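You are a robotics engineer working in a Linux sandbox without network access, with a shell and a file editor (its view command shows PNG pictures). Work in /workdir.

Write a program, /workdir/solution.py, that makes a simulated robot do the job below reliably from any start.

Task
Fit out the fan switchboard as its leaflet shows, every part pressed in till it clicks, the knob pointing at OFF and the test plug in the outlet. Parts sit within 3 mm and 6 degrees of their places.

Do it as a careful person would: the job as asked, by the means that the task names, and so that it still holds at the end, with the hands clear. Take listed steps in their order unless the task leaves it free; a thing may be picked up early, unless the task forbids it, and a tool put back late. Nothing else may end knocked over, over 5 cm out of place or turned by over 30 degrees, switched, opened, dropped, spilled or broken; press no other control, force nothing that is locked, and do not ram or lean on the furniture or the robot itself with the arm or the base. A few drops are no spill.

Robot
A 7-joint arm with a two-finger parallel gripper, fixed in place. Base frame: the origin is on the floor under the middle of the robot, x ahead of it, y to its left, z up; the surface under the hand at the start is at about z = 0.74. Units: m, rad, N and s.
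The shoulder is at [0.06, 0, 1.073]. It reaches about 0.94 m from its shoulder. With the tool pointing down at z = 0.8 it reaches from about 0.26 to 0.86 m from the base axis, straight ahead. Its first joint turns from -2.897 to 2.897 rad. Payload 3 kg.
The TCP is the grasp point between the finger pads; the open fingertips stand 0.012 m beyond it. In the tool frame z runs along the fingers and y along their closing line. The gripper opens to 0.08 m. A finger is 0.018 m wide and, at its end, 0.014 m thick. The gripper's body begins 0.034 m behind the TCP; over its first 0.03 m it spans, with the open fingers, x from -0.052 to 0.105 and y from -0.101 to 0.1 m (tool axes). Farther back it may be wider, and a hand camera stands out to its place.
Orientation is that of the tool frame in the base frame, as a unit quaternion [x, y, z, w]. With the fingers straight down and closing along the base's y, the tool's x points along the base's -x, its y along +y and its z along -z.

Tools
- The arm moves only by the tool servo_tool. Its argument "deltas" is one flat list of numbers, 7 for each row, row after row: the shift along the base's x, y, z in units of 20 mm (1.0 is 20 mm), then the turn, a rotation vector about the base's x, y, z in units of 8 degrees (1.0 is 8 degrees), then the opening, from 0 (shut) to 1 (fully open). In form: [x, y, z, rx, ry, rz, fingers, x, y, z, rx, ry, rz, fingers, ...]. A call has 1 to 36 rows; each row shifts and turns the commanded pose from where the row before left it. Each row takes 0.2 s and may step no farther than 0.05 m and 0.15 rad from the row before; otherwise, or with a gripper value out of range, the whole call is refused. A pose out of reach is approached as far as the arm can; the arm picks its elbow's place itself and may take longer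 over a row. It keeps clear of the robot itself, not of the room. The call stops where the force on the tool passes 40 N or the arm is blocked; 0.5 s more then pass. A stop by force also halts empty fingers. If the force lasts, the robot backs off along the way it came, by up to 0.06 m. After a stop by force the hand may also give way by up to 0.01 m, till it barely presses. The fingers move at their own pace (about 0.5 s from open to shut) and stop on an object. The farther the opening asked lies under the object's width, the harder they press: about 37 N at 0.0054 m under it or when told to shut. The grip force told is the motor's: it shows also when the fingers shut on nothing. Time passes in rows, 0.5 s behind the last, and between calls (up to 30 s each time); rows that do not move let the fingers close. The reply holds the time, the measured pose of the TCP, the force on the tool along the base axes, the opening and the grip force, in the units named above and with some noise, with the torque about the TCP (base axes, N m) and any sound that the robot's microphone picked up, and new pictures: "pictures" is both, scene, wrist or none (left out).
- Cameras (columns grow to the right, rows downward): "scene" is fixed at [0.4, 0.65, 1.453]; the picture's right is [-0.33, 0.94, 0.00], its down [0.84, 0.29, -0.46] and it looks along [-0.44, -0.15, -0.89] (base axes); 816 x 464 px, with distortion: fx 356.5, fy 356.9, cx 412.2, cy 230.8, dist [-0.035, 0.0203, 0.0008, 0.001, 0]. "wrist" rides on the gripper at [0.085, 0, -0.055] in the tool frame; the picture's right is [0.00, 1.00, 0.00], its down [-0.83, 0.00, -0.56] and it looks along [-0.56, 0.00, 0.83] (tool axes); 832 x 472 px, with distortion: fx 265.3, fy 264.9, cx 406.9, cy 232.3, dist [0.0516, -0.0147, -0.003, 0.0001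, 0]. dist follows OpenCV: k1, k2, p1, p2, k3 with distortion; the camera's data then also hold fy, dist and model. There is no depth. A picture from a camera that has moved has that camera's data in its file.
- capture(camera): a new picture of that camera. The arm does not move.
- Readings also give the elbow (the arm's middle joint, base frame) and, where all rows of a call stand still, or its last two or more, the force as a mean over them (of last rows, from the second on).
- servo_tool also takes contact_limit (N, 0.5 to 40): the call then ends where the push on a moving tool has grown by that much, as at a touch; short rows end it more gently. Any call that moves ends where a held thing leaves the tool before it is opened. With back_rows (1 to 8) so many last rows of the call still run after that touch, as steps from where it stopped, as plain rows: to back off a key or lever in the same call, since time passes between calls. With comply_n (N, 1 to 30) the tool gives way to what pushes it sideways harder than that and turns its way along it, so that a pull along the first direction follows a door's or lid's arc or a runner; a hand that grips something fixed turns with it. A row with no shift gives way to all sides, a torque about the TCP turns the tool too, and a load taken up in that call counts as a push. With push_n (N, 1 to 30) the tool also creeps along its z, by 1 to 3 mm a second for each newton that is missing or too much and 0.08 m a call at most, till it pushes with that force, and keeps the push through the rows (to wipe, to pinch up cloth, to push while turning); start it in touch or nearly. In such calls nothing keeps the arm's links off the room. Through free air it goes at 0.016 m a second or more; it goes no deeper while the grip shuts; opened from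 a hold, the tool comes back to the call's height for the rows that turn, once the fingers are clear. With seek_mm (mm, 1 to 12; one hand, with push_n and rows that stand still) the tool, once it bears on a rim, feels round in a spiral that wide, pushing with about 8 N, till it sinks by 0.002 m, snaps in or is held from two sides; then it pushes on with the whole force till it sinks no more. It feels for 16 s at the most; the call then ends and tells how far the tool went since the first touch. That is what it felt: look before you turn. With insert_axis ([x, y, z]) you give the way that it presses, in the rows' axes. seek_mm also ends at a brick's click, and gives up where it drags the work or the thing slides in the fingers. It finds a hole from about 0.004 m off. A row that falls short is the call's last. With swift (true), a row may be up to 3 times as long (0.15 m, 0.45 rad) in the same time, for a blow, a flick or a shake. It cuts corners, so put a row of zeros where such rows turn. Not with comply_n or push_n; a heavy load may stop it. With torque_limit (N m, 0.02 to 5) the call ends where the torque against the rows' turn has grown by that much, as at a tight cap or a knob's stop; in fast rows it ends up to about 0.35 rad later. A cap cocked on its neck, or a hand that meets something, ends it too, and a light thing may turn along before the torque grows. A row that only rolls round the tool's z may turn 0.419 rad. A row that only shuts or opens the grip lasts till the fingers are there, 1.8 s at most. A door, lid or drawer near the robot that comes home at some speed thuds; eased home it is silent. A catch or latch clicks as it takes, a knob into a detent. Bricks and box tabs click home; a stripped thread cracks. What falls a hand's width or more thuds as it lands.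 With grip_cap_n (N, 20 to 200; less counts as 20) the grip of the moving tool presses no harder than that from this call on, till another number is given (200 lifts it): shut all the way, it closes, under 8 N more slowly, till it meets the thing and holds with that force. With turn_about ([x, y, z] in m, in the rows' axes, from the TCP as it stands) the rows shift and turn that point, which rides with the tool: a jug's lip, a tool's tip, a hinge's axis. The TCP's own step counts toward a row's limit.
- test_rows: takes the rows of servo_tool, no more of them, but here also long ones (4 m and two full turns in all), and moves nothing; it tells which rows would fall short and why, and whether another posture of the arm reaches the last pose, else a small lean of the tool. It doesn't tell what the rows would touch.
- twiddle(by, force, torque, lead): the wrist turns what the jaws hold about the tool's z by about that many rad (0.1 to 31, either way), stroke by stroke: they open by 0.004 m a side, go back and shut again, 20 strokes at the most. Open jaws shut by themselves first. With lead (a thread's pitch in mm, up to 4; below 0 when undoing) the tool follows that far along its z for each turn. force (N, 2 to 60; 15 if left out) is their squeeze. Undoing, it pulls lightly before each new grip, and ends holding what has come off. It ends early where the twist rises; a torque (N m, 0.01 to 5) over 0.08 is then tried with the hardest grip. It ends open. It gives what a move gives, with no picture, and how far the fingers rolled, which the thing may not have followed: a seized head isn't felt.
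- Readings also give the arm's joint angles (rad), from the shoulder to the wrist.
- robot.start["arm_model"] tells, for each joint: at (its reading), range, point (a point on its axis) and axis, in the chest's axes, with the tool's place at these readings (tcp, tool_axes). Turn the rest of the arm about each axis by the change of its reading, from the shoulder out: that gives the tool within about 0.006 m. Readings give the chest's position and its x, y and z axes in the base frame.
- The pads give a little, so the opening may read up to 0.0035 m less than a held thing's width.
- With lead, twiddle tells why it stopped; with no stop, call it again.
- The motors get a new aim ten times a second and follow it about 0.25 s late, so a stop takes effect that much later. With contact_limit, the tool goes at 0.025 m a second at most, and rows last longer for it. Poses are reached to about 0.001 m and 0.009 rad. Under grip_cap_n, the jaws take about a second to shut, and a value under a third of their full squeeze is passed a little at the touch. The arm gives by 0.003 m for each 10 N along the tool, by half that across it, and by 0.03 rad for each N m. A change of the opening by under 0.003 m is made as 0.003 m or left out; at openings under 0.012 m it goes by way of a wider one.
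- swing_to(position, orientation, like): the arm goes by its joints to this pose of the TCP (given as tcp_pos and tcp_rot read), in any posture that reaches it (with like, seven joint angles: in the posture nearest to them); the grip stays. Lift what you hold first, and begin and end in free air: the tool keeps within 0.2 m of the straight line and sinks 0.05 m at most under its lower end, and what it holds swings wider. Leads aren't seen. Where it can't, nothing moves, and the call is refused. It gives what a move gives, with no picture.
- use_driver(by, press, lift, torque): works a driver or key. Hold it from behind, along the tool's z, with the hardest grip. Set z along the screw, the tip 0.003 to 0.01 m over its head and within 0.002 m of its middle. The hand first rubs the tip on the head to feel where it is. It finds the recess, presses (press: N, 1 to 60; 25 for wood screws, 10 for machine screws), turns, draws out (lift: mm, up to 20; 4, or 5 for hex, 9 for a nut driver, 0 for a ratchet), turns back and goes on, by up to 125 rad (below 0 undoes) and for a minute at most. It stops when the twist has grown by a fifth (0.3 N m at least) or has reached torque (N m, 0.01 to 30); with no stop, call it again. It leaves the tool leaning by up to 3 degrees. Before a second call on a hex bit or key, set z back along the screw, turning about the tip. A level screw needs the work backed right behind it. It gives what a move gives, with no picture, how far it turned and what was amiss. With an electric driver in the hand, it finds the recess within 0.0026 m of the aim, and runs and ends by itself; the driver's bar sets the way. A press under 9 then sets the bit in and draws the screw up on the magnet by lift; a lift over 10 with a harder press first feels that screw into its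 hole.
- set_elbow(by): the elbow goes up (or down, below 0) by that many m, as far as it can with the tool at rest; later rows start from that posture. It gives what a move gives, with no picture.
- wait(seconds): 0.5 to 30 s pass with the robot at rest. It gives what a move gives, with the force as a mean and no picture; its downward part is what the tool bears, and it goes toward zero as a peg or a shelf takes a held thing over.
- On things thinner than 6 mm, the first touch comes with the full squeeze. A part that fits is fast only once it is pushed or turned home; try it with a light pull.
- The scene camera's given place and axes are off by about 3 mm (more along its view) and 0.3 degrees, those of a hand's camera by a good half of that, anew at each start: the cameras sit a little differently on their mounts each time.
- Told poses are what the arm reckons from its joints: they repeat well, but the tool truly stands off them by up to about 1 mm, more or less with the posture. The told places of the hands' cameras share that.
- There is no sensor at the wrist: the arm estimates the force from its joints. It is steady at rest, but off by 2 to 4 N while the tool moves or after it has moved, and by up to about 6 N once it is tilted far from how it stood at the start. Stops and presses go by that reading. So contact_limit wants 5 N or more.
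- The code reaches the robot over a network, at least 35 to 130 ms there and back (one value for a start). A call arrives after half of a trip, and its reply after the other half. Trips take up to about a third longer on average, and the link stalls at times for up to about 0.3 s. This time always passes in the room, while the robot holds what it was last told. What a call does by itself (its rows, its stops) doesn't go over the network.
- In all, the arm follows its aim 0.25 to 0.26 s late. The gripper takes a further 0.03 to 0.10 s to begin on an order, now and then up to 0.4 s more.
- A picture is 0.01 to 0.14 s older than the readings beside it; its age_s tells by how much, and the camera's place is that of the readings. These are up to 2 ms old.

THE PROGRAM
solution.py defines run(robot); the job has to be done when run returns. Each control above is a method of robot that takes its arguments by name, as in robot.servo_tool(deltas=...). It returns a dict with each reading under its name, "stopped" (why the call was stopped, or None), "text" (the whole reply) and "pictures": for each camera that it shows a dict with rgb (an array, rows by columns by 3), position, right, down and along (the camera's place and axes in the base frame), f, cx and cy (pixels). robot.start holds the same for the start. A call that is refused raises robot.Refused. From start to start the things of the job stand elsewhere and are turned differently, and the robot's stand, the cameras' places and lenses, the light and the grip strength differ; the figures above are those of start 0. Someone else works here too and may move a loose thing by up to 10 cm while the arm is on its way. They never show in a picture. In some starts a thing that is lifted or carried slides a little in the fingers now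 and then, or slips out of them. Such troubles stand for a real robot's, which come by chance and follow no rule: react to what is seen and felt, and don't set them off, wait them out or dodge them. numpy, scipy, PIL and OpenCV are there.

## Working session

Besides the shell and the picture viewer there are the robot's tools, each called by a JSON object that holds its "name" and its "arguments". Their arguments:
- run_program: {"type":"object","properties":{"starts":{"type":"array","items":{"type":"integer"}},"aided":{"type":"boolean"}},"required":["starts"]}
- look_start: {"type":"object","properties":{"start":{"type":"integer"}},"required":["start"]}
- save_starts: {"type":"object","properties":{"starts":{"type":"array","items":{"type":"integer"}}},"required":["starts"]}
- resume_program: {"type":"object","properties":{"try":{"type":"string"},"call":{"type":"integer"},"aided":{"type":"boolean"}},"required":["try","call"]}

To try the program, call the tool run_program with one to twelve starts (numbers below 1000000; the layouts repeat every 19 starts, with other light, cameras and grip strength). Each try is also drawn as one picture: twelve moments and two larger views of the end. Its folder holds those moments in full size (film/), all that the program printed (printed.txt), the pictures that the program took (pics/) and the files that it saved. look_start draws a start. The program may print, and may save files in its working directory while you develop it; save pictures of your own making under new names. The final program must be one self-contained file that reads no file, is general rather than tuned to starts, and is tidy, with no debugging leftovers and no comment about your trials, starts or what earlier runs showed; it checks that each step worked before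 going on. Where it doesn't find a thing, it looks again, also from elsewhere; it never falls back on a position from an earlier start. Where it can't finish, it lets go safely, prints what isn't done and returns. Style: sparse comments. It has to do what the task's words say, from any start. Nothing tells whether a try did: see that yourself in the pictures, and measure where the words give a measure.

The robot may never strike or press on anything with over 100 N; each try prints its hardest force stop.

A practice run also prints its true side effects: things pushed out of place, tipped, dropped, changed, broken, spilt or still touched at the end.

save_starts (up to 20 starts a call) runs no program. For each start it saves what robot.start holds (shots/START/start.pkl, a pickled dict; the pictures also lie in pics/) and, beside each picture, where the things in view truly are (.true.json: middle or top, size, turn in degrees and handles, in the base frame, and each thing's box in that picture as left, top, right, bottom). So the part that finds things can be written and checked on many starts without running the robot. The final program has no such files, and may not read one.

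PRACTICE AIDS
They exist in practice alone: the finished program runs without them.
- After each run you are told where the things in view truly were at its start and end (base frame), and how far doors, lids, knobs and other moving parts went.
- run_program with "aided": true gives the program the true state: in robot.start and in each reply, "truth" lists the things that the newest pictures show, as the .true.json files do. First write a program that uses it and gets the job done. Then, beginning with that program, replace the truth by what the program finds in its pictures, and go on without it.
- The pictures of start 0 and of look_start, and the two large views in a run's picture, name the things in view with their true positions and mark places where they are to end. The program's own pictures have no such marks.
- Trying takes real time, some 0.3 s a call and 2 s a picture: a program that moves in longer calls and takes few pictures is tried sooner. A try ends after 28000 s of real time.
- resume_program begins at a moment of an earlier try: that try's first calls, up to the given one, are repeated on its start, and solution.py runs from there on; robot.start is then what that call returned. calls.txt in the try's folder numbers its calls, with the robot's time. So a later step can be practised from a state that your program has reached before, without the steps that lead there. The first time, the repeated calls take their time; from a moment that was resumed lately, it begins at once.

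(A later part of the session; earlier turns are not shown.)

```bash
cd /workdir && cat src/h_job.py
```

```text
# ---------------------------------------------------------------- the job

CAMERA = np.array([0.085, 0, -0.055])
# The camera's place over the bench in mm, and the hand's heading and pitch in degrees.
LOOKOUTS = ((0, -40, 270, 90, -28), (-200, -60, 230, 25, -12), (-120, -170, 220, 75, -10),
            (140, -170, 220, 110, -10), (200, 20, 220, 180, -12), (190, 130, 230, 200, -12),
            (-100, 100, 240, 180, -20))
FOUND, FOUND_IN_HAND = 0.95, 0.8
STEPS_PER_PART = 36


def overlaps(shape, place, things):
    return any(other.holds(apply(inv(where) @ place, shape.skin[0] - 3 * MM * shape.skin[1])).mean()
               > 0.08 for other, where in things)


class Job:
    def __init__(self, robot):
        self.arm = Arm(robot)
        self.parts = parts_in_order()
        self.bench = None
        self.mount = np.eye(4)
        self.surveys = 0
        self.held = self.grip = self.hold = self.grasp = None

    # ------------------------------------------------------------ moving and looking

    def go(self, goal):
        load = np.zeros((1, 3))
        if self.held:
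            load = apply(inv(self.hold), np.vstack([self.held.shape.skin[0], self.held.shape.corners]))
        if not self.arm.move(*plan_route(self.bench, self.arm.tool, goal, self.arm.gap, load)):
            raise Trouble("the arm was stopped on its way")
        if norm((self.arm.tool - goal)[:3, 3]) > 3 * MM:
            self.arm.move(goal)

    def look(self):
        self.arm.stay(pictures="wrist")
        return View(self.arm.state["pictures"]["wrist"], self.arm.tool, self.arm.opening, self.mount)

    def find_board(self):
        """Looks down from above, to both sides if need be, until the board is seen."""
        self.arm.gap = 0.08
        start = self.arm.tool
        spots = grid(spaced(-0.9, 0.9, 0.008), spaced(-0.9, 0.9, 0.008), [TABLE]).reshape(-1, 3)
        spots = spots[np.abs(norm(spots[:, :2], axis=1) - 0.58) < 0.3]
        for aside in (0, -25, 25, -50, 50):
            heading = np.arctan2(start[1, 3], start[0, 3]) + aside * DEG
            self.arm.move(at_height(self.arm.tool, 1.05), hand_pose(
                (0.5 * np.cos(heading), 0.5 * np.sin(heading), 1.05), heading, -30 * DEG))
            view = self.look()
            green = view.colours[(*view.cells(view.project(spots)), MAT)] > 0.5
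            if green.sum() > 100:
                on_mat = spots[within(wrapped(spots[green, :2]), spots[:, :2])]
                board = search(BOARD, on_mat, [view], tries=3)[0]
                if board.merit > 0.8:
                    self.bench = Bench(board.place, self.parts)
                    return
        raise Trouble("the switchboard is not to be seen")

    def walk_round(self):
        views = []
        for lookout in LOOKOUTS:
            x, y, z, heading, pitch = lookout + CHANCE.uniform(-1, 1, 5) * (
                [25, 15, 10, 12, 4] if self.surveys else 0)
            hand = hand_pose((0, 0, 0), heading * DEG, pitch * DEG)
            for share in (1, 0.75, 0.5):
                eye = np.array([x * share, y * share, z]) * MM
                goal = self.bench.frame @ nudged(hand, eye - apply(hand, CAMERA))
                if self.arm.reaches(goal):
                    self.go(goal)
                    views.append(self.look())
                    break
        return views

    def calibrate(self, views):
        """Fits the board together with how the camera sits on its mount."""
        def fit_from(start):
            def model(amounts):
                return start @ pose(amounts[:3], amounts[3:6]), pose(amounts[6:9], amounts[9:])
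            amounts, agreement = match_edges(
                self.bench.assembly, views, model, np.r_[leeway(3, [0.3, 0.3, 2]), leeway(2, 0.3)],
                reaches=(6, 4, 3, 2, 1.5, 1.2))
            return agreement, *model(amounts)

        spots = self.bench.floor[::4, ::4].reshape(-1, 3)
        spots = spots[norm(spots - self.bench.frame[:3, 3], axis=1) < 0.12]
        seen = search(BOARD, spots, views, tries=1)[0].place
        if seen[:3, 0] @ self.bench.board[:3, 0] < 0:
            seen = seen @ HALF_TURN
        agreement, board, self.mount = max(fit_from(self.bench.board), fit_from(seen),
                                           key=lambda found: found[0])
        if agreement < 0.3:
            raise Trouble("the switchboard cannot be made out")
        for view in views:
            view.mount = self.mount
        if not self.parts[0].offered and end_dividers(board, views).argmax():
            board = fit_from(board @ HALF_TURN)[1]
        self.bench = Bench(board, self.parts)

    def find_in_seat(self, part, views):
        seat = self.bench.seat(part)
        near = best_views(views, apply(seat, part.shape.corners), 3)
        sighting = track(part.shape, [nudged(seat, Z * part.stroke * share) for share in (0, 0.5, 1)],
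                         near, leeway([1, 1, 2], 1), leeway(3, 5), self.bench.things())
        if sighting.merit > FOUND and sighting.edges > (0.45 if self.arm.clicked else 0.55):
            part.place = sighting.place
        else:
            self.arm.clicked = False

    def find_parts(self, views):
        """Gives each loose part the best sighting that no other thing accounts for."""
        loose = [part for part in self.parts if not part.home]
        for part in loose:
            part.place = None
        if loose[0].offered:
            self.find_in_seat(loose[0], views)
        sightings = []
        for spots, least in zip(self.bench.spots(), (1.3, 1.2, 1.1)):
            things = self.bench.things()
            for shape, place in things[1:]:
                spots = spots[norm(spots - apply(place, shape.middle), axis=1) > 0.025]
            for shape in dict.fromkeys(part.shape for part in loose if part.place is None):
                sightings += zip(repeat(shape), search(shape, spots, views, things))
            sightings.sort(key=lambda pair: -pair[1].merit - 10 * pair[0].radius)
            for shape, sighting in sightings:
                wanted = [part for part in loose if part.shape is shape and part.place is None]
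                if wanted and sighting.merit > least and not overlaps(
                        shape, sighting.place, self.bench.things()):
                    wanted[0].place = sighting.place

    def survey(self):
        self.arm.gap = 0.08
        views = self.walk_round()
        self.surveys += 1
        self.calibrate(views)
        self.bench.outline_mat(views)
        self.find_parts(views)
        self.bench.map_the_rest(views)

    def look_again(self, part, places, likely):
        """Puts right the part's place from where the hand is, or forgets it if it isn't there."""
        sighting = track(part.shape, places, [self.look()], likely, leeway(4, 5),
                         self.bench.things(part))
        part.place = sighting.place if sighting.merit > FOUND else None
        if part.place is None:
            raise Trouble(f"the {part.name} is not where it was")

    def look_in_hand(self, view):
        """Puts right how the part is held: squared by the fingers, slid down, or as it lay."""
        self.check_hold()
        squared, as_it_lay = view.tool @ inv([self.grip.tool, self.hold])
        sighting = track(self.held.shape, [squared, nudged(squared, -Z * 4 * MM), as_it_lay], [view],
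                         leeway([1.5, 1, 0.7], [0.25, 0.25, 0.3]), leeway([4, 1, 4], [1.5, 8, 1.5]),
                         tool=view.tool)
        if sighting.merit > FOUND_IN_HAND:
            self.hold = inv(sighting.place) @ view.tool
        return sighting.merit > FOUND_IN_HAND

    # ------------------------------------------------------------ handling

    def check_hold(self):
        if self.arm.opening < 0.012:
            raise Trouble(f"the {self.held.name} has left the fingers")

    def take(self, part):
        """Picks the part up; returns where it is to be set down, or None for its seat."""
        part.presses = 0
        for _ in range(4):
            planned, grip, rest = plan_move(self.bench, self.arm, part)
            self.grip, self.grasp, self.arm.gap = grip, taking(planned, grip), grip.gap
            self.go(nudged(self.grasp, Z * HOVER))
            self.look_again(part, [planned], leeway([2, 2, 0.7], [0.4, 0.4, 2]))
            shift, rise, turn = part.misfit(planned)
            if max(shift, abs(rise)) < 3 * MM and turn < 6 * DEG:
                break
        else:
            raise Trouble(f"the {part.name} is not seen the same way twice")
        self.grasp = taking(part.place, grip)
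        self.arm.move(nudged(self.grasp, Z * (HOVER - 0.01)), self.grasp, contact_limit=8)
        if norm((self.arm.tool - self.grasp)[:3, 3]) > 2.5 * MM:
            raise Trouble(f"the fingers met something on the way to the {part.name}")
        self.arm.set_gap(0)
        self.held, self.hold = part, inv(part.place) @ self.grasp
        part.place, self.arm.clicked = None, False
        if not -4 * MM < self.arm.opening - grip.width < 2 * MM:
            raise Trouble(f"the fingers did not get hold of the {part.name}")
        self.arm.shift(Z * HOVER, step=0.015)
        self.check_hold()
        return rest

    def let_go(self, slack):
        if self.arm.opening > 0.012:
            self.held.place = self.arm.tool @ inv(self.hold)
        self.held = None
        self.arm.set_gap(self.arm.opening + slack)
        self.arm.shift(Z * HOVER, step=0.015)

    def lower_and_let_go(self, release):
        self.arm.move(release, contact_limit=6)
        self.let_go(slack=8 * MM)

    def set_down(self, rest):
        self.go(nudged(setting_down(self.held, rest, self.hold[None])[0], Z * 0.025))
        self.look_in_hand(self.look())
        self.lower_and_let_go(setting_down(self.held, rest, self.hold[None])[0])

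    def line_up(self, part):
        """Brings the held part just over its seat, going by one picture of both.

        Returns the tool's pose for the seated part."""
        view = self.look()
        if not self.look_in_hand(view):
            raise Trouble(f"the {part.name} cannot be made out in the fingers")
        board, agreement = fit(self.bench.assembly, self.bench.board, [view],
                               leeway([1, 1, 0.5], [0.1, 0.1, 0.3]),
                               [(part.shape, view.tool @ inv(self.hold))])
        if agreement < 0.3:
            raise Trouble("the switchboard is not where it was")
        seated = board @ part.seat @ self.hold
        if lean(seated) > 14 * DEG:
            raise Trouble(f"the {part.name} has turned in the fingers")
        self.arm.move(at_height(seated, view.tool[2, 3]), nudged(seated, Z * (part.stroke + 3 * MM)),
                      step=0.012)
        return seated

    def feel_in(self, part):
        """Feels for the seat with the held part and pushes it in; tells whether it entered."""
        seated = self.line_up(part)
        self.arm.stay(push_n=26, seek_mm=3, insert_axis=[0, 0, -1])
        self.check_hold()
        if not self.arm.clicked and (self.arm.tool - seated)[2, 3] > part.stroke - 3 * MM:
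            self.arm.move(nudged(seated, Z * (part.stroke + 0.02)))
            return False
        self.arm.push_until_click()
        return True

    def insert(self, part):
        self.go(nudged(self.bench.seat(part) @ self.hold, Z * (part.stroke + 0.02)))
        part.offered = True
        if part.shape is FRAME:
            self.arm.move(nudged(self.line_up(part), Z * (part.stroke - 3 * MM)), contact_limit=6)
        elif not any(self.feel_in(part) for _ in range(3)):
            raise Trouble(f"the {part.name} does not go in")
        self.let_go(slack=5 * MM)
        self.inspect(part)

    def press(self, part):
        part.presses += 1
        for x, y, z, gap in part.press_points:
            touch = self.bench.seat(part) @ hand_pose((x, y, z + 0.012), np.pi)
            self.arm.gap = gap
            self.go(nudged(touch, Z * (part.stroke + 0.012)))
            self.arm.move(touch, contact_limit=8)
            self.arm.push_until_click()
            self.arm.shift(Z * HOVER)
            if self.arm.clicked:
                break
        self.arm.gap = 0.07
        self.inspect(part)

    def ease_frame_down(self, part):
        """Slides the frame, with both fingertips, off the modules' edges where it rides on them."""
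        seat, ways, tried = self.bench.seat(part), np.array([X, -X, Y, -Y]), np.zeros(4)
        for _ in range(4):
            offset, corners = part.seen_from(seat), raised(box(180, 45), 0)
            moves = apply(offset, corners) - corners
            slide = moves[moves[:, 2] > moves[:, 2].max() - 3 * MM].mean(0)
            choice = np.argmax(ways @ (offset[2, :3] / DEG - 3 * slide / MM) - 8 * tried)
            tried[choice] += 1
            way = ways[choice]
            touch = hand_pose(Z * 16.5 * MM - way * ((part.shape.corners @ way).max() + 9 * MM),
                              np.pi if way[0] else np.pi / 2)
            beside, beyond = (seat @ nudged(touch, way * by * MM) for by in (-8, 2))
            self.arm.gap = 0.07 if way[1] else 0.05
            self.go(nudged(beside, Z * 0.025))
            if self.arm.move(beside, contact_limit=8):
                self.arm.move(beyond, step=3 * MM, contact_limit=10)
            self.arm.move(at_height(beside, self.arm.tool[2, 3]), nudged(beside, Z * HOVER))
            self.inspect(part)
            if self.is_started(part):
                return

    def turn_to_off(self, knob):
        """Turns the seated knob on its shaft, the short way round."""
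        seat, grips = self.bench.seat(knob), knob.grips[knob.grips.seats]
        ends = seat @ grips.tool
        starts = seat @ pose(turn=Z * turn_between(seat, knob.place)[2]) @ grips.tool
        best = np.argmin(grips.cost + wrist_costs(starts) + wrist_costs(ends)
                         + np.abs(wrist_turn(starts) - wrist_turn(ends)))
        self.arm.gap = grips.gap[best]
        self.go(nudged(starts[best], Z * HOVER))
        if self.arm.move(starts[best], contact_limit=8):
            self.arm.set_gap(0)
            self.arm.move(ends[best], torque_limit=0.6)
            self.arm.set_gap(grips.gap[best])
        self.arm.shift(Z * HOVER)
        self.inspect(knob)

    def inspect(self, part):
        seat = self.bench.seat(part)
        if self.arm.clicked:
            self.look_again(part, [seat], leeway([0.7, 0.7, 2], 0.7))
        else:
            self.look_again(part, [nudged(seat, Z * 2 * MM), part.place], leeway(3, 5))
        if self.arm.clicked and part.shape is not KNOB and not self.is_home(part):
            raise Trouble(f"the {part.name} has clicked but is not seen in its place")

    def is_home(self, part):
        if not self.arm.clicked:
            return False
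        shift, rise, turn = part.misfit(self.bench.seat(part))
        return shift < 3 * MM and abs(rise) < 4.5 * MM and turn < part.play

    def is_started(self, part):
        shift, rise, turn = part.misfit(self.bench.seat(part))
        return shift < 2.5 * MM and rise < part.stroke - 2.5 * MM and turn < 6 * DEG

    def rides_on_modules(self, part):
        shift, rise, turn = part.misfit(self.bench.seat(part))
        return part.shape is FRAME and shift < 5 * MM and turn < 12 * DEG and not self.is_started(part)

    # ------------------------------------------------------------ the steps

    def advance(self, part):
        self.grasp = None
        if part.place is None:
            self.survey()
            if part.place is None:
                raise Trouble(f"the {part.name} is not to be seen")
        elif self.arm.clicked and part.shape is KNOB:
            self.turn_to_off(part)
        elif self.is_started(part) and part.presses < 2:
            self.press(part)
        elif self.rides_on_modules(part):
            self.ease_frame_down(part)
        elif (rest := self.take(part)) is None:
            self.insert(part)
        else:
            self.set_down(rest)
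        part.home = self.is_home(part)

    def free_hand(self):
        """Puts back what the hand still holds, and lifts the hand."""
        if self.held and self.arm.opening > 0.012:
            self.arm.move(*plan_route(self.bench, self.arm.tool, nudged(self.grasp, Z * 0.02),
                                      self.arm.gap, apply(inv(self.hold), self.held.shape.corners)))
            self.lower_and_let_go(self.grasp)
        elif self.held:
            self.held = None
        if self.arm.tool[2, 3] < TABLE + 0.1:
            self.arm.shift(Z * HOVER)

    def install(self, part):
        """Works on the part until it is home; after any trouble the bench is looked over anew."""
        self.arm.clicked = False
        reason = f"the {part.name} did not click home"
        for _ in range(STEPS_PER_PART):
            if part.home:
                break
            try:
                self.advance(part)
            except Trouble as trouble:
                reason = trouble
                self.free_hand()
                part.place = None
                if self.grasp is not None:
                    part.failed_grasps.append(self.grasp)
        if not part.home:
            raise Trouble(reason)

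    def work(self):
        self.find_board()
        for part in self.parts:
            self.install(part)

    def withdraw(self):
        self.free_hand()
        self.arm.move(at_height(self.arm.tool, max(self.arm.tool[2, 3], TABLE + 0.22)))


def run(robot):
    job = Job(robot)
    try:
        job.work()
    except (Trouble, robot.Refused) as trouble:
        print(f"Stopped: {trouble}.")
    job.withdraw()
    left = [part.name for part in job.parts if not part.home]
    print(f"Not fitted: {', '.join(left)}." if left else "All parts have clicked home.")
```

```bash
cd /workdir && cat src/a_base.py src/b_shapes.py
```

```text
"""Fits out the fan switchboard: modules, cover frame, speed knob and test plug."""
from dataclasses import dataclass, field
from functools import cached_property
from itertools import product, repeat

import cv2
import numpy as np
from numpy.linalg import inv, norm
from scipy.ndimage import median_filter
from scipy.spatial import ConvexHull
from scipy.spatial.transform import Rotation

MM = 1e-3
DEG = np.pi / 180
X, Y, Z = np.eye(3)
TABLE = 0.74
DOWN = np.diag([-1.0, 1.0, -1.0, 1.0])
HALF_TURN = np.diag([-1.0, -1.0, 1.0, 1.0])


class Trouble(Exception):
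    """A step that cannot be finished."""


# ---------------------------------------------------------------- poses

def pose(shift=(0, 0, 0), turn=(0, 0, 0)):
    shift, turn = np.broadcast_arrays(np.asarray(shift, float), np.asarray(turn, float))
    out = np.zeros(shift.shape[:-1] + (4, 4))
    out[..., :3, :3] = Rotation.from_rotvec(turn.reshape(-1, 3).copy()).as_matrix().reshape(
        out[..., :3, :3].shape)
    out[..., :3, 3] = shift
    out[..., 3, 3] = 1
    return out


def apply(frame, points):
    return points @ frame[:3, :3].T + frame[:3, 3]


def unit(vectors):
    return vectors / np.maximum(norm(vectors, axis=-1, keepdims=True), 1e-12)


def turn_between(start, end):
    return Rotation.from_matrix(end[:3, :3] @ start[:3, :3].T).as_rotvec()


def nudged(frame, shift=(0, 0, 0), turn=(0, 0, 0)):
    """The frame shifted, and turned about its own origin, along the base's axes."""
    return pose(frame[..., :3, 3] + shift, turn) @ pose(-frame[..., :3, 3]) @ frame


def apply_each(frames, points):
    return points @ frames[..., :3, :3].swapaxes(-1, -2) + frames[..., None, :3, 3]


def at_height(frame, height):
    return nudged(frame, Z * (height - frame[2, 3]))


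def hand_pose(place, heading, pitch=0.0):
    """Fingers down and the camera facing the heading; a pitch below 0 looks more steeply."""
    return pose(place, Z * heading) @ pose(turn=-Y * pitch) @ DOWN


# ---------------------------------------------------------------- shapes (sizes in mm)

MAT, BLACK, GREY, WHITE, RED, ORANGE, YELLOW = range(7)


def box(width, depth, x=0, y=0):
    return np.array([[1, 1], [-1, 1], [-1, -1], [1, -1]]) * [width / 2, depth / 2] + [x, y]


def disc(size, x=0, y=0):
    angles = np.linspace(0, 2 * np.pi, 12 if size < 10 else 24, endpoint=False)
    return np.c_[np.cos(angles), np.sin(angles)] * size / 2 + [x, y]


def wrapped(*outlines):
    points = np.vstack(outlines)
    return points[ConvexHull(points).vertices]


def raised(points, height):
    return np.c_[points, np.full(len(points), height)] * MM


def side_normals(outline):
    along = unit(np.roll(outline, -1, 0) - outline)
    return np.c_[along[:, 1], -along[:, 0], np.zeros(len(outline))]


def within(outline, points):
    normals = side_normals(outline)[:, :2]
    return (points @ normals.T < (normals * outline).sum(1)).all(1)


def spaced(low, high, step):
    count = max(1, round((high - low) / step))
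    return low + (high - low) * (np.arange(count) + 0.5) / count


def grid(*axes):
    return np.stack(np.meshgrid(*axes, indexing="ij"), -1)


def filling(outline, step):
    low, high = outline.min(0), outline.max(0)
    points = grid(spaced(low[0], high[0], step), spaced(low[1], high[1], step)).reshape(-1, 2)
    return points[within(outline, points)]


@dataclass(eq=False)
class Shape:
    """Upright prisms (outline, bottom, top, colour) with flat marks (outline, height, tone)."""
    solids: list
    marks: list = field(default_factory=list)
    face: tuple = None
    turns: int = 1

    def joined(self, other, shift):
        x, y, z = shift / MM
        return Shape(self.solids + [(o + [x, y], low + z, top + z, colour)
                                    for o, low, top, colour in other.solids],
                     self.marks + [(o + [x, y], at + z, tone) for o, at, tone in other.marks])

    @cached_property
    def blocks(self):
        return [np.vstack([raised(o, low), raised(o, top)]) for o, low, top, _ in self.solids]

    @cached_property
    def corners(self):
        return np.vstack(self.blocks)

    @cached_property
    def middle(self):
        return (self.corners.min(0) + self.corners.max(0)) / 2

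    @cached_property
    def radius(self):
        return norm(self.corners - self.middle, axis=1).max()

    @cached_property
    def planes(self):
        normals, offsets = [], []
        for outline, low, top, _ in self.solids:
            sides = side_normals(outline)
            normals.append(np.vstack([sides, Z, -Z]))
            offsets.append(np.r_[(sides[:, :2] * outline).sum(1), top, -low] * MM)
        firsts = np.cumsum([0] + [len(n) for n in normals[:-1]])
        return np.vstack(normals), np.concatenate(offsets), firsts

    def holds(self, points):
        normals, offsets, firsts = self.planes
        return (np.maximum.reduceat(points @ normals.T - offsets, firsts, 1) < 0).any(1)

    def hides(self, points, eye):
        normals, offsets, firsts = self.planes
        rate = (eye - points) @ normals.T
        reach = (offsets - 0.1 * MM - points @ normals.T) / np.where(rate == 0, 1e-12, rate)
        enter = np.maximum.reduceat(np.where(rate < 0, reach, 0), firsts, 1)
        leave = np.minimum.reduceat(np.where(rate >= 0, reach, 1), firsts, 1)
        return (np.maximum(enter, 0) < np.minimum(leave, 1)).any(1)

    @cached_property
    def edges(self):
        """Points on the edges, their directions and the normals of the two faces."""
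        lines = []
        for outline, low, top, _ in self.solids:
            sides, under, over = side_normals(outline), raised(outline, low), raised(outline, top)
            lines += zip(over, np.roll(over, -1, 0), sides, repeat(Z))
            lines += zip(under, np.roll(under, -1, 0), sides, repeat(-Z))
            lines += zip(under, over, sides, np.roll(sides, 1, 0))
        for outline, height, tone in self.marks:
            if tone < 0:
                ring = raised(outline, height)
                lines += zip(ring, np.roll(ring, -1, 0), repeat(Z), repeat(Z))
        step = 1.5 * MM + self.radius / 60
        rows = np.array([[a + unit(b - a) * at, unit(b - a), first, second]
                         for a, b, first, second in lines for at in spaced(0, norm(b - a), step)])
        beside = [self.holds(rows[:, 0] + (rows[:, i] - rows[:, 5 - i] / 2) * 0.2 * MM)
                  for i in (2, 3)]
        upright = rows[:, 1, 2] != 0
        return rows[~np.where(upright, beside[0] | beside[1], beside[0])].transpose(1, 0, 2)

    @cached_property
    def skin(self):
        """Points spread evenly over the faces, with their normals and colours."""
        rows = []
        step = 2.5 * MM + self.radius / 12
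        for outline, low, top, colour in self.solids:
            for height, normal in ((top, Z), (low, -Z)):
                rows += [[*p, *normal, colour] for p in raised(filling(outline, step / MM), height)]
            along = np.roll(outline, -1, 0) - outline
            marks = np.r_[0, np.cumsum(norm(along, axis=1))]
            for at in spaced(0, marks[-1], step / MM):
                i = np.searchsorted(marks, at) - 1
                x, y = (outline[i] + unit(along[i]) * (at - marks[i])) * MM
                rows += [[x, y, z, *side_normals(outline)[i], colour]
                         for z in spaced(low * MM, top * MM, step)]
        rows = np.array(rows)
        rows = rows[~self.holds(rows[:, :3] + rows[:, 3:6] * 0.3 * MM)]
        return rows[:, :3], rows[:, 3:6], rows[:, 6].astype(int)

    @cached_property
    def pattern(self):
        """A grid over the marked face, which points lie on it, and their tones at each turn."""
        outline, height = self.face
        steps = spaced(outline.min(), outline.max(), 0.8)
        points = grid(steps, steps, [height]).reshape(-1, 3)
        on_face = within(outline, points[:, :2])
        turns = pose(turn=Z * np.linspace(0, 2 * np.pi, self.turns, endpoint=False)[:, None])
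        tones = [sum(tone * within(mark, turned[:, :2]) for mark, _, tone in self.marks)
                 for turned in apply_each(inv(turns), points[on_face])]
        return points.reshape(len(steps), -1, 3) * MM, on_face, turns, np.array(tones, float)


def module(width, colour, *extras, **details):
    head, body = (box(width, 45), 17.8, 29, colour), (box(width - 2.2, 40), 0, 17.8, BLACK)
    return Shape([head, body, *extras], **details)


BAYS = ((-78.25, 19.5), (-56.25, 20), (-33.75, 20), (0, 42.5), (33.75, 20), (68.25, 41.5))
HOLES = ((7.5, 0, 13), (5.5, -9.5, -9), (5.5, 9.5, -9))
FIGURES = [box(13, 5, 0, 17.3)] + [box(4.5, 7, x, y) for x in (-15.8, 15.8) for y in (-11, 11)]

BOARD = Shape([(box(231, 91.5), -1, 0, GREY), (box(234.5, 94.5), -22, -1, WHITE),
               (box(234.5, 94.5), -32, -22, BLACK), (box(270.5, 113), -39.5, -32, YELLOW)],
              [(box(width, 41, x), 0, -1) for x, width in BAYS])
FUSE = module(21.4, BLACK, (disc(14.4), 29, 36.3, BLACK))
LAMP = module(21.4, RED, (box(15, 30), 29, 31, RED))
SWITCH = module(21.6, WHITE, (box(18, 36), 29, 32.5, WHITE))
REGULATOR = module(44.2, GREY, (disc(6), 29, 39, GREY), face=(box(41, 41), 29), turns=4,
                   marks=[(outline, 29, 1) for outline in FIGURES])
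OUTLET = module(44.5, WHITE, face=(box(38, 38), 29), turns=4,
                marks=[(disc(*hole), 29, -1) for hole in HOLES])
FRAME = Shape([(outline, 0, 9, YELLOW) for side in (-1, 1) for outline in
               (box(235, 24.15, 0, side * 35.425), box(26.75, 46.7, side * 104.125))])
KNOB = Shape([(disc(24), 0, 16.5, WHITE)], [(box(2.2, 9, 0, 5.7), 17.9, -1)],
             face=(disc(21), 17.9), turns=180)
PLUG = Shape([(wrapped(*(disc(16, *at) for at in ((11, -12), (-11, -12), (5, 12), (-5, 12)))),
               17, 43, ORANGE), *((disc(size - 1, x, y), 1, 17, YELLOW) for size, x, y in HOLES)],
             [(disc(6, x, -8), 43.5, -1) for x in (-9, 0, 9)], face=(disc(27), 43.5), turns=24)


def finger_blocks(gap):
    """The corners of each finger's pad and link, in the tool's frame."""
    pad = [(y, z) for y in (0, 14) for z in (-6, 12)]
    link = [(8, -6), (14, -6), (13, -22), (27, -22), (13, -40), (27, -40)]
    return [np.array([(x, side * (y + gap / 2 / MM), z) for y, z in profile for x in (-9.5, 9.5)])
            * MM for profile in (pad, link) for side in (-1, 1)]
```

```bash
cd /workdir && cat src/c_vision.py
```

```text
# ---------------------------------------------------------------- vision

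# Ranges of hue in degrees, of strength and of lightness beside the mat, for each colour.
COLOURS = {MAT: ((112, 190), (0.12, 0.5), (-1.1, 9)),
           BLACK: ((-999, 999), (-1, 0.25), (-9, -0.35)),
           GREY: ((-999, 999), (-1, 0.15), (-0.85, 0.45)),
           WHITE: ((-999, 999), (-1, 0.15), (-0.1, 9)),
           RED: ((-20, 22), (0.18, 9), (-9, 9)),
           ORANGE: ((18, 65), (0.25, 9), (-9, 9)),
           YELLOW: ((50, 102), (0.1, 0.8), (-1.2, 9))}
CHANCE = np.random.default_rng(0)


def between(values, limits, softness):
    low, high = limits
    return np.clip(np.minimum(values - low, high - values) / softness + 0.5, 0, 1)


def sample(image, pixels, method=cv2.INTER_LINEAR):
    pixels = pixels.astype(np.float32)
    return cv2.remap(image, pixels[..., 0], pixels[..., 1], method, borderMode=cv2.BORDER_REPLICATE)


class View:
    """A picture of the hand's camera with the distortion taken out."""

    def __init__(self, picture, tool, opening, mount):
        self.told = pose(picture["position"], Rotation.from_matrix(
            np.column_stack([picture[k] for k in ("right", "down", "along")])).as_rotvec())
        self.tool, self.mount = tool, mount
        self.lens = np.array([[picture["f"], 0, picture["cx"]],
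                              [0, picture.get("fy", picture["f"]), picture["cy"]], [0, 0, 1]])
        rgb = np.asarray(picture["rgb"], np.float32)
        self.size = np.array(rgb.shape[1::-1])
        source = np.dstack(cv2.initUndistortRectifyMap(
            self.lens, np.array(picture.get("dist", [0.0] * 5)), None, self.lens,
            tuple(self.size), cv2.CV_32FC1))
        self.rgb = sample(rgb, source, cv2.INTER_CUBIC).clip(0, 255)
        self.tones = cv2.GaussianBlur(100 * np.log(self.rgb + 40), (0, 0), 0.5)
        self.inside = ((source > 3) & (source < self.size - 4)).all(-1)
        self.inside[-32:] = False
        self.fingers = [apply(tool, block) for block in finger_blocks(opening)]

    @property
    def camera(self):
        return self.told @ self.mount

    @property
    def eye(self):
        return self.camera[:3, 3]

    def pixels(self, seen):
        return (seen / np.maximum(seen[..., 2:], 1e-3)) @ self.lens[:2].T

    def project(self, points):
        return self.pixels(apply(inv(self.camera), points))

    def cover(self, blocks, margin):
        mask = np.zeros(self.inside.shape, np.uint8)
        for block in blocks:
            outline = self.project(block).clip(-2000, 3000).round().astype(np.int32)
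            cv2.fillConvexPoly(mask, cv2.convexHull(outline), 1)
        return cv2.dilate(mask, np.ones((2 * margin + 1,) * 2)) > 0

    @cached_property
    def usable(self):
        usable = self.inside & ~self.cover(self.fingers, 3 if self.mount[:3, 3].any() else 8)
        usable[[0, -1]] = usable[:, [0, -1]] = False
        return usable

    @cached_property
    def colours(self):
        """How well each pixel suits each colour. The green mat sets the white balance."""
        red, green, blue = cv2.split(np.log(cv2.GaussianBlur(self.rgb, (0, 0), 0.8) + 6))
        tints = np.dstack([red - green, blue - green, (red + green + blue) / 3])
        some = tints[self.usable][::11]
        greenness = np.minimum(-some[:, 0], 0.05 - some[:, 1])
        mat = np.median(some[greenness >= np.percentile(greenness, 94)], 0)
        for _ in range(3):
            mat = np.median(some[norm(some[:, :2] - mat[:2], axis=1) < 0.08], 0)
        warm, cool, lightness = cv2.split(tints - mat - np.float32([0.21, 0.13, 0]))
        hue = (np.arctan2(-cool, warm) / DEG + 90) % 360 - 90
        strength = np.hypot(warm, cool)
        shares = np.dstack([between(hue, hues, 14) * between(strength, strengths, 0.08)
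                            * between(lightness, lights, 0.6)
                            for hues, strengths, lights in COLOURS.values()])
        shares[..., 1:] -= shares[..., :1]
        return shares * self.usable[..., None]

    def cells(self, pixels):
        cells = (pixels + 0.5).clip(0, self.size - 1).astype(int)
        return cells[..., 1], cells[..., 0]

    def shows(self, points):
        return self.usable[self.cells(self.project(points))]

    def nearest_edges(self, pixels, across, reach):
        """How far across each point the best edge lies, and how sure it is."""
        steps = np.arange(-reach - 1, reach + 1.01, 0.25)
        line = pixels[:, None] + steps[:, None] * across[:, None]
        along = (across[:, ::-1] * [-1.3, 1.3])[:, None]
        profile = sum(sample(self.tones, line + k * along, cv2.INTER_CUBIC) for k in (-1, 0, 1)) / 3
        slope = norm(profile[:, 4:] - profile[:, :-4], axis=2)
        before, here, after, steps = slope[:, :-2], slope[:, 1:-1], slope[:, 2:], steps[3:-3]
        merit = ((here >= before) & (here > after)) * np.sqrt(here) * np.exp(
            -0.5 * (steps / (0.6 * reach)) ** 2)
        best = np.arange(len(merit)), merit.argmax(1)
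        bend = np.minimum((before - 2 * here + after)[best], -1e-6)
        offset = steps[best[1]] + 0.25 * np.clip((before - after)[best] / bend / 2, -0.5, 0.5)
        return offset, (merit[best] > 0) * np.clip((here[best] - 2) / 10, 0, 1)


def visible_edges(shape, place, view, others):
    points, along, first, second = shape.edges
    eye = apply(inv(place), view.eye)
    sight = unit(eye - points)
    facing, other_facing = (sight * first).sum(1), (sight * second).sum(1)
    rounded = ((first * second).sum(1) > 0.8) & (along[:, 2] != 0)
    seen = np.where(rounded, facing * other_facing < 0, np.maximum(facing, other_facing) > 0)
    seen &= view.shows(apply(place, points))
    for thing, where in [(shape, place), *others]:
        seen[seen] = ~thing.hides(apply(inv(where) @ place, points[seen]),
                                  apply(inv(where), view.eye))
    return points[seen], along[seen]


def match_edges(shape, views, model, spread, others=(), reaches=(4, 3, 2, 1.5, 1.2)):
    """Finds the amounts for which model(amounts), a place and a camera mount, fits the edges.

    Also tells what share of the edges in view were found."""
    amounts, agreement = np.zeros(len(spread)), 0.0
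    for reach in reaches:
        placings = [model(amounts + step) for step in np.vstack([0 * spread, np.diag(spread) / 100])]
        misses, slopes, weights = [], [], []
        for view in views:
            points, along = visible_edges(shape, placings[0][0], view, others)
            if not len(points):
                continue
            frames = [inv(view.told @ mount) @ place for place, mount in placings]
            pixels = np.array([view.pixels(apply(frame, points)) for frame in frames])
            along = unit(view.pixels(apply(frames[0], points + along * 1e-4)) - pixels[0])
            across = along[:, ::-1] * [-1, 1]
            miss, weight = view.nearest_edges(pixels[0], across, reach)
            misses.append(miss)
            weights.append(weight)
            slopes.append(100 * ((pixels[1:] - pixels[0]) * across).sum(2).T)
        if sum(map(len, misses)) < 15:
            return amounts, 0.0
        miss, slope, sure = map(np.concatenate, (misses, slopes, weights))
        step = np.zeros(len(spread))
        for _ in range(5):
            weighted = slope.T * sure / (1 + ((miss - slope @ step) / (0.3 * reach)) ** 2)
            step = np.linalg.solve(weighted @ slope + np.eye(len(step)),
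                                   weighted @ miss - amounts / spread)
        amounts = amounts + step * spread
        agreement = np.mean((sure > 0.2) & (np.abs(miss - slope @ step) < 0.6))
    return amounts, agreement


def leeway(shift, turn):
    return np.r_[np.broadcast_to(shift, 3) * MM, np.broadcast_to(turn, 3) * DEG]


def displaced(place, amounts, about):
    return about @ pose(amounts[..., :3], amounts[..., 3:]) @ inv(about) @ place


def fit(shape, place, views, spread, others=(), tool=None, **options):
    """The place, within about that spread, at which the shape's edges fit the views.

    The spread is along the base's axes, or along those of the tool that holds the shape."""
    about = pose(apply(place, shape.middle)) if tool is None else tool
    amounts, agreement = match_edges(
        shape, views, lambda a: (displaced(place, a, about), views[0].mount), spread, others,
        **options)
    return displaced(place, amounts, about), agreement


def colour_match(shape, places, views, every=1):
    """For each place: how much of the shape's skin shows its colour, and how much is in view."""
    points, normals, colours = (part[::every] for part in shape.skin)
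    match, area = np.zeros((2, len(places)))
    for view in views:
        frames = inv(view.camera) @ places
        sight = unit(frames[:, :3] @ np.r_[shape.middle, 1])
        facing = np.maximum(-np.einsum("ni,nij->nj", sight, frames[:, :3, :3]) @ normals.T, 0)
        image = (view.lens @ frames[:, :3]).astype(np.float32) @ np.float32(
            np.c_[points, np.ones(len(points))].T)
        cells = view.cells((image[:, :2] / np.maximum(image[:, 2:], 1e-3)).transpose(0, 2, 1))
        match += (facing * view.colours[(*cells, colours)]).sum(1)
        area += (facing * view.usable[cells]).sum(1)
    return match, area


def colour_around(shape, middles, views):
    """How much the shape's main colour goes on outside it."""
    ring = raised(disc(2.3 * shape.radius / MM), 0)
    total, count = 0, 1e-6
    for view in views:
        cells = view.cells(view.pixels(apply(inv(view.camera), middles)[:, None] + ring))
        total = total + view.colours[(*cells, shape.solids[0][3])].clip(0).sum(1)
        count = count + view.usable[cells].sum(1)
    return total / count


def climb(shape, places, views, spread, tool=None, every=1, brood=20):
    """Moves each place by trial to where the colours match better."""
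    for shrink in 0.72 ** np.arange(6):
        amounts = CHANCE.normal(size=(len(places), brood, 6)) * spread * shrink
        amounts *= CHANCE.random(amounts.shape) < 0.6
        amounts[:, 0] = 0
        pivots = pose(places[:, :3] @ np.r_[shape.middle, 1])[:, None] if tool is None else tool
        trials = displaced(places[:, None], amounts, pivots)
        match = colour_match(shape, trials.reshape(-1, 4, 4), views, every)[0].reshape(-1, brood)
        places = trials[np.arange(len(places)), match.argmax(1)]
    return places


def read_marks(shape, place, views, others=()):
    """The place turned about its z to suit the marks on its face, and how well they suit."""
    points, on_face, turns, tones = shape.pattern
    marked = apply(place, points.reshape(-1, 3)[on_face])
    likeness, weights = np.zeros(shape.turns), 1e-6
    for view in views:
        seen = view.shows(marked)
        for thing, where in [(shape, place), *others]:
            seen &= ~thing.hides(apply(inv(where), marked), apply(inv(where), view.eye))
        sight = view.eye - marked.mean(0)
        if seen.mean() > 0.8 and unit(sight) @ place[:3, 2] > 0.25:
            green = sample(view.tones[..., 1], view.project(apply(place, points)))
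            green.flat[~on_face] = np.median(green.flat[on_face])
            detail = (green - median_filter(green, 17)).flat[on_face][seen]
            limit = np.percentile(np.abs(detail), 95)
            weight = sight @ place[:3, 2] / norm(sight) ** 3
            likeness += weight * unit(tones[:, seen] - tones[:, seen].mean(1, keepdims=True)) @ unit(
                detail.clip(-limit, limit))
            weights += weight
    return place @ turns[likeness.argmax()], likeness.max() / weights


def along_pointer(place, view):
    """The knob's place, turned a little so that its y runs along the red pointer."""
    points = raised(filling(box(8, 13, 0, 5), 0.25), KNOB.face[1])
    redness = sample(view.tones, view.project(apply(place, points))[None])[0] @ [1, -1.5, 0.5]
    redness -= np.median(redness)
    weights = np.clip(redness / (np.percentile(redness, 93) + 1e-6) - 0.4, 1e-9, 0.2)
    (xx, xy), (_, yy) = np.cov(points[:, :2].T, aweights=weights)
    return place @ pose(turn=Z * np.arctan2(-2 * xy, yy - xx) / 2)


def end_dividers(board, views):
    """How clearly a divider shows near each end of the empty board; only the fuse's end has one."""
    across = np.add.outer([-67.5, 67.5], [-3.5, 0, 3.5]).ravel()
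    points = apply(board, grid(across, spaced(-15, 15, 2), [0])[:, :, 0] * MM)
    ridges = np.zeros(2)
    for view in views:
        green = sample(view.tones[..., 1], view.project(points)).reshape(2, 3, -1)
        seen = view.shows(points).reshape(2, 3, -1).all(1)
        ridges += ((green[:, 1] - np.maximum(green[:, 0], green[:, 2])) * seen).mean(1)
    return ridges


@dataclass
class Sighting:
    place: np.ndarray
    edges: float
    colour: float
    marks: float

    @property
    def merit(self):
        return self.edges + self.colour + 0.4 * (self.marks - 0.3) * (self.marks != 0)


def settle(shape, place, views, spread, others=(), tool=None):
    """Fits the shape from a nearby place and tells how well it suits."""
    place, _ = fit(shape, place, views, spread, others, tool)
    marks = 0.0
    if tool is None and shape.face:
        place, marks = read_marks(shape, place, views, others)
    place, edges = fit(shape, place, views, spread / 2, others, tool, reaches=(2, 1.5, 1.2))
    if shape is KNOB and marks > 0.4:
        place = along_pointer(place, views[0])
    match, area = colour_match(shape, place[None], views)
    in_view = sum(view.shows(apply(place, shape.corners)).mean() for view in views)
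    return Sighting(place, edges, match[0] / (area[0] + 3) * min(4 * in_view / len(views), 1), marks)


def track(shape, places, views, likely, possible, others=(), tool=None):
    """Finds the shape again, within the likely spread of the first place if it can.

    A later place has to suit better, and one within the possible spread clearly better."""
    near = [settle(shape, place, views, likely, others, tool) for place in places]
    starts = np.array([places[0], places[-1], places[-1]])
    far = [settle(shape, start, views, possible, others, tool)
           for start in (places[0], *climb(shape, starts, views, possible, tool))]
    doubts = [0] + [0.05] * (len(near) - 1) + [0.15] * len(far)
    return max(zip(near + far, doubts), key=lambda pair: pair[0].merit - pair[1])[0]


def best_views(views, points, count):
    def worth(view):
        sight = view.eye - points.mean(0)
        return view.shows(points).mean() ** 2 * sight[2] / norm(sight) ** 2
    return sorted(views, key=worth, reverse=True)[:count]


def distinct(items, same, count):
    kept = []
    for item in items:
        if len(kept) < count and not any(same(item, other) for other in kept):
            kept.append(item)
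    return kept


def ways_up(shape):
    """The turns that put each side down on which the shape may lie; upright comes first."""
    sides = pose(turn=np.array([0 * X, X, -X, Y, -Y, 2 * X]) * np.pi / 2)
    return sides[:1] if shape.radius > 0.1 else sides


def set_on(shape, turns, spots):
    """Places with those turns at which the shape stands on the spots."""
    places = turns.copy()
    places[:, :3, 3] = spots - turns[:, :3, :3] @ shape.middle * [1, 1, 0]
    places[:, 2, 3] -= (turns[:, 2, :3] @ shape.corners.T).min(1)
    return places


def likely_spots(shape, spots, views, count):
    sides = ways_up(shape)
    turns = pose(turn=Z * CHANCE.uniform(0, 2 * np.pi, (len(spots), 1)))
    places = set_on(shape, turns @ sides[CHANCE.integers(-8, len(sides), len(spots)).clip(0)], spots)
    picks = np.arange(len(spots))
    for apart, keep in ((0.012, 50), (min(1.3 * shape.radius, 0.05), count)):
        if len(picks) < len(spots):
            places[picks] = climb(shape, places[picks], views, leeway([6, 6, 0], [0, 0, 20]), every=4)
        middles = places[:, :3] @ np.r_[shape.middle, 1]
        match, area = colour_match(shape, places[picks], views, every=4)
        promise = match / (area + area.max() / 5) - colour_around(shape, middles[picks], views)
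        order = np.argsort(-promise)[:500]
        picks = distinct(picks[order[promise[order] > promise.max() - 0.45]],
                         lambda i, j: norm(middles[i] - middles[j]) < apart, keep)
        picks = np.array(picks)
    return np.c_[middles[picks, :2], spots[picks, 2]]


def search(shape, spots, views, others=(), tries=4):
    """Looks for the shape on any of the spots, any way up; the best sightings come first."""
    sides = ways_up(shape)
    turns = (pose(turn=Z * np.arange(12)[:, None] * 30 * DEG)[:, None] @ sides).reshape(-1, 4, 4)
    step = leeway([4, 4, 2], [5, 5, 12] if len(sides) > 1 else [0, 0, 12])
    found = []
    for spot in likely_spots(shape, spots, views, tries):
        near = best_views(views, spot + shape.corners - shape.middle * [1, 1, 0], 4)
        starts = climb(shape, set_on(shape, turns, spot), near, step, every=3)
        match = colour_match(shape, starts, near)[0]
        starts = starts[np.argsort(-match - 0.1 * np.abs(match) * (starts[:, 2, 2] > 0.9))[:12]]
        rough = [fit(shape, start, near[:3], leeway(3, 6), reaches=(6, 4, 2.5, 1.5))
                 for start in starts]
        rough.sort(key=lambda pair: -pair[1] - 0.1 * pair[0][2, 2])
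        found += [settle(shape, start, near, leeway(3, 6), others) for start, _ in rough[:3]]
    return sorted(found, key=lambda sighting: -sighting.merit)
```

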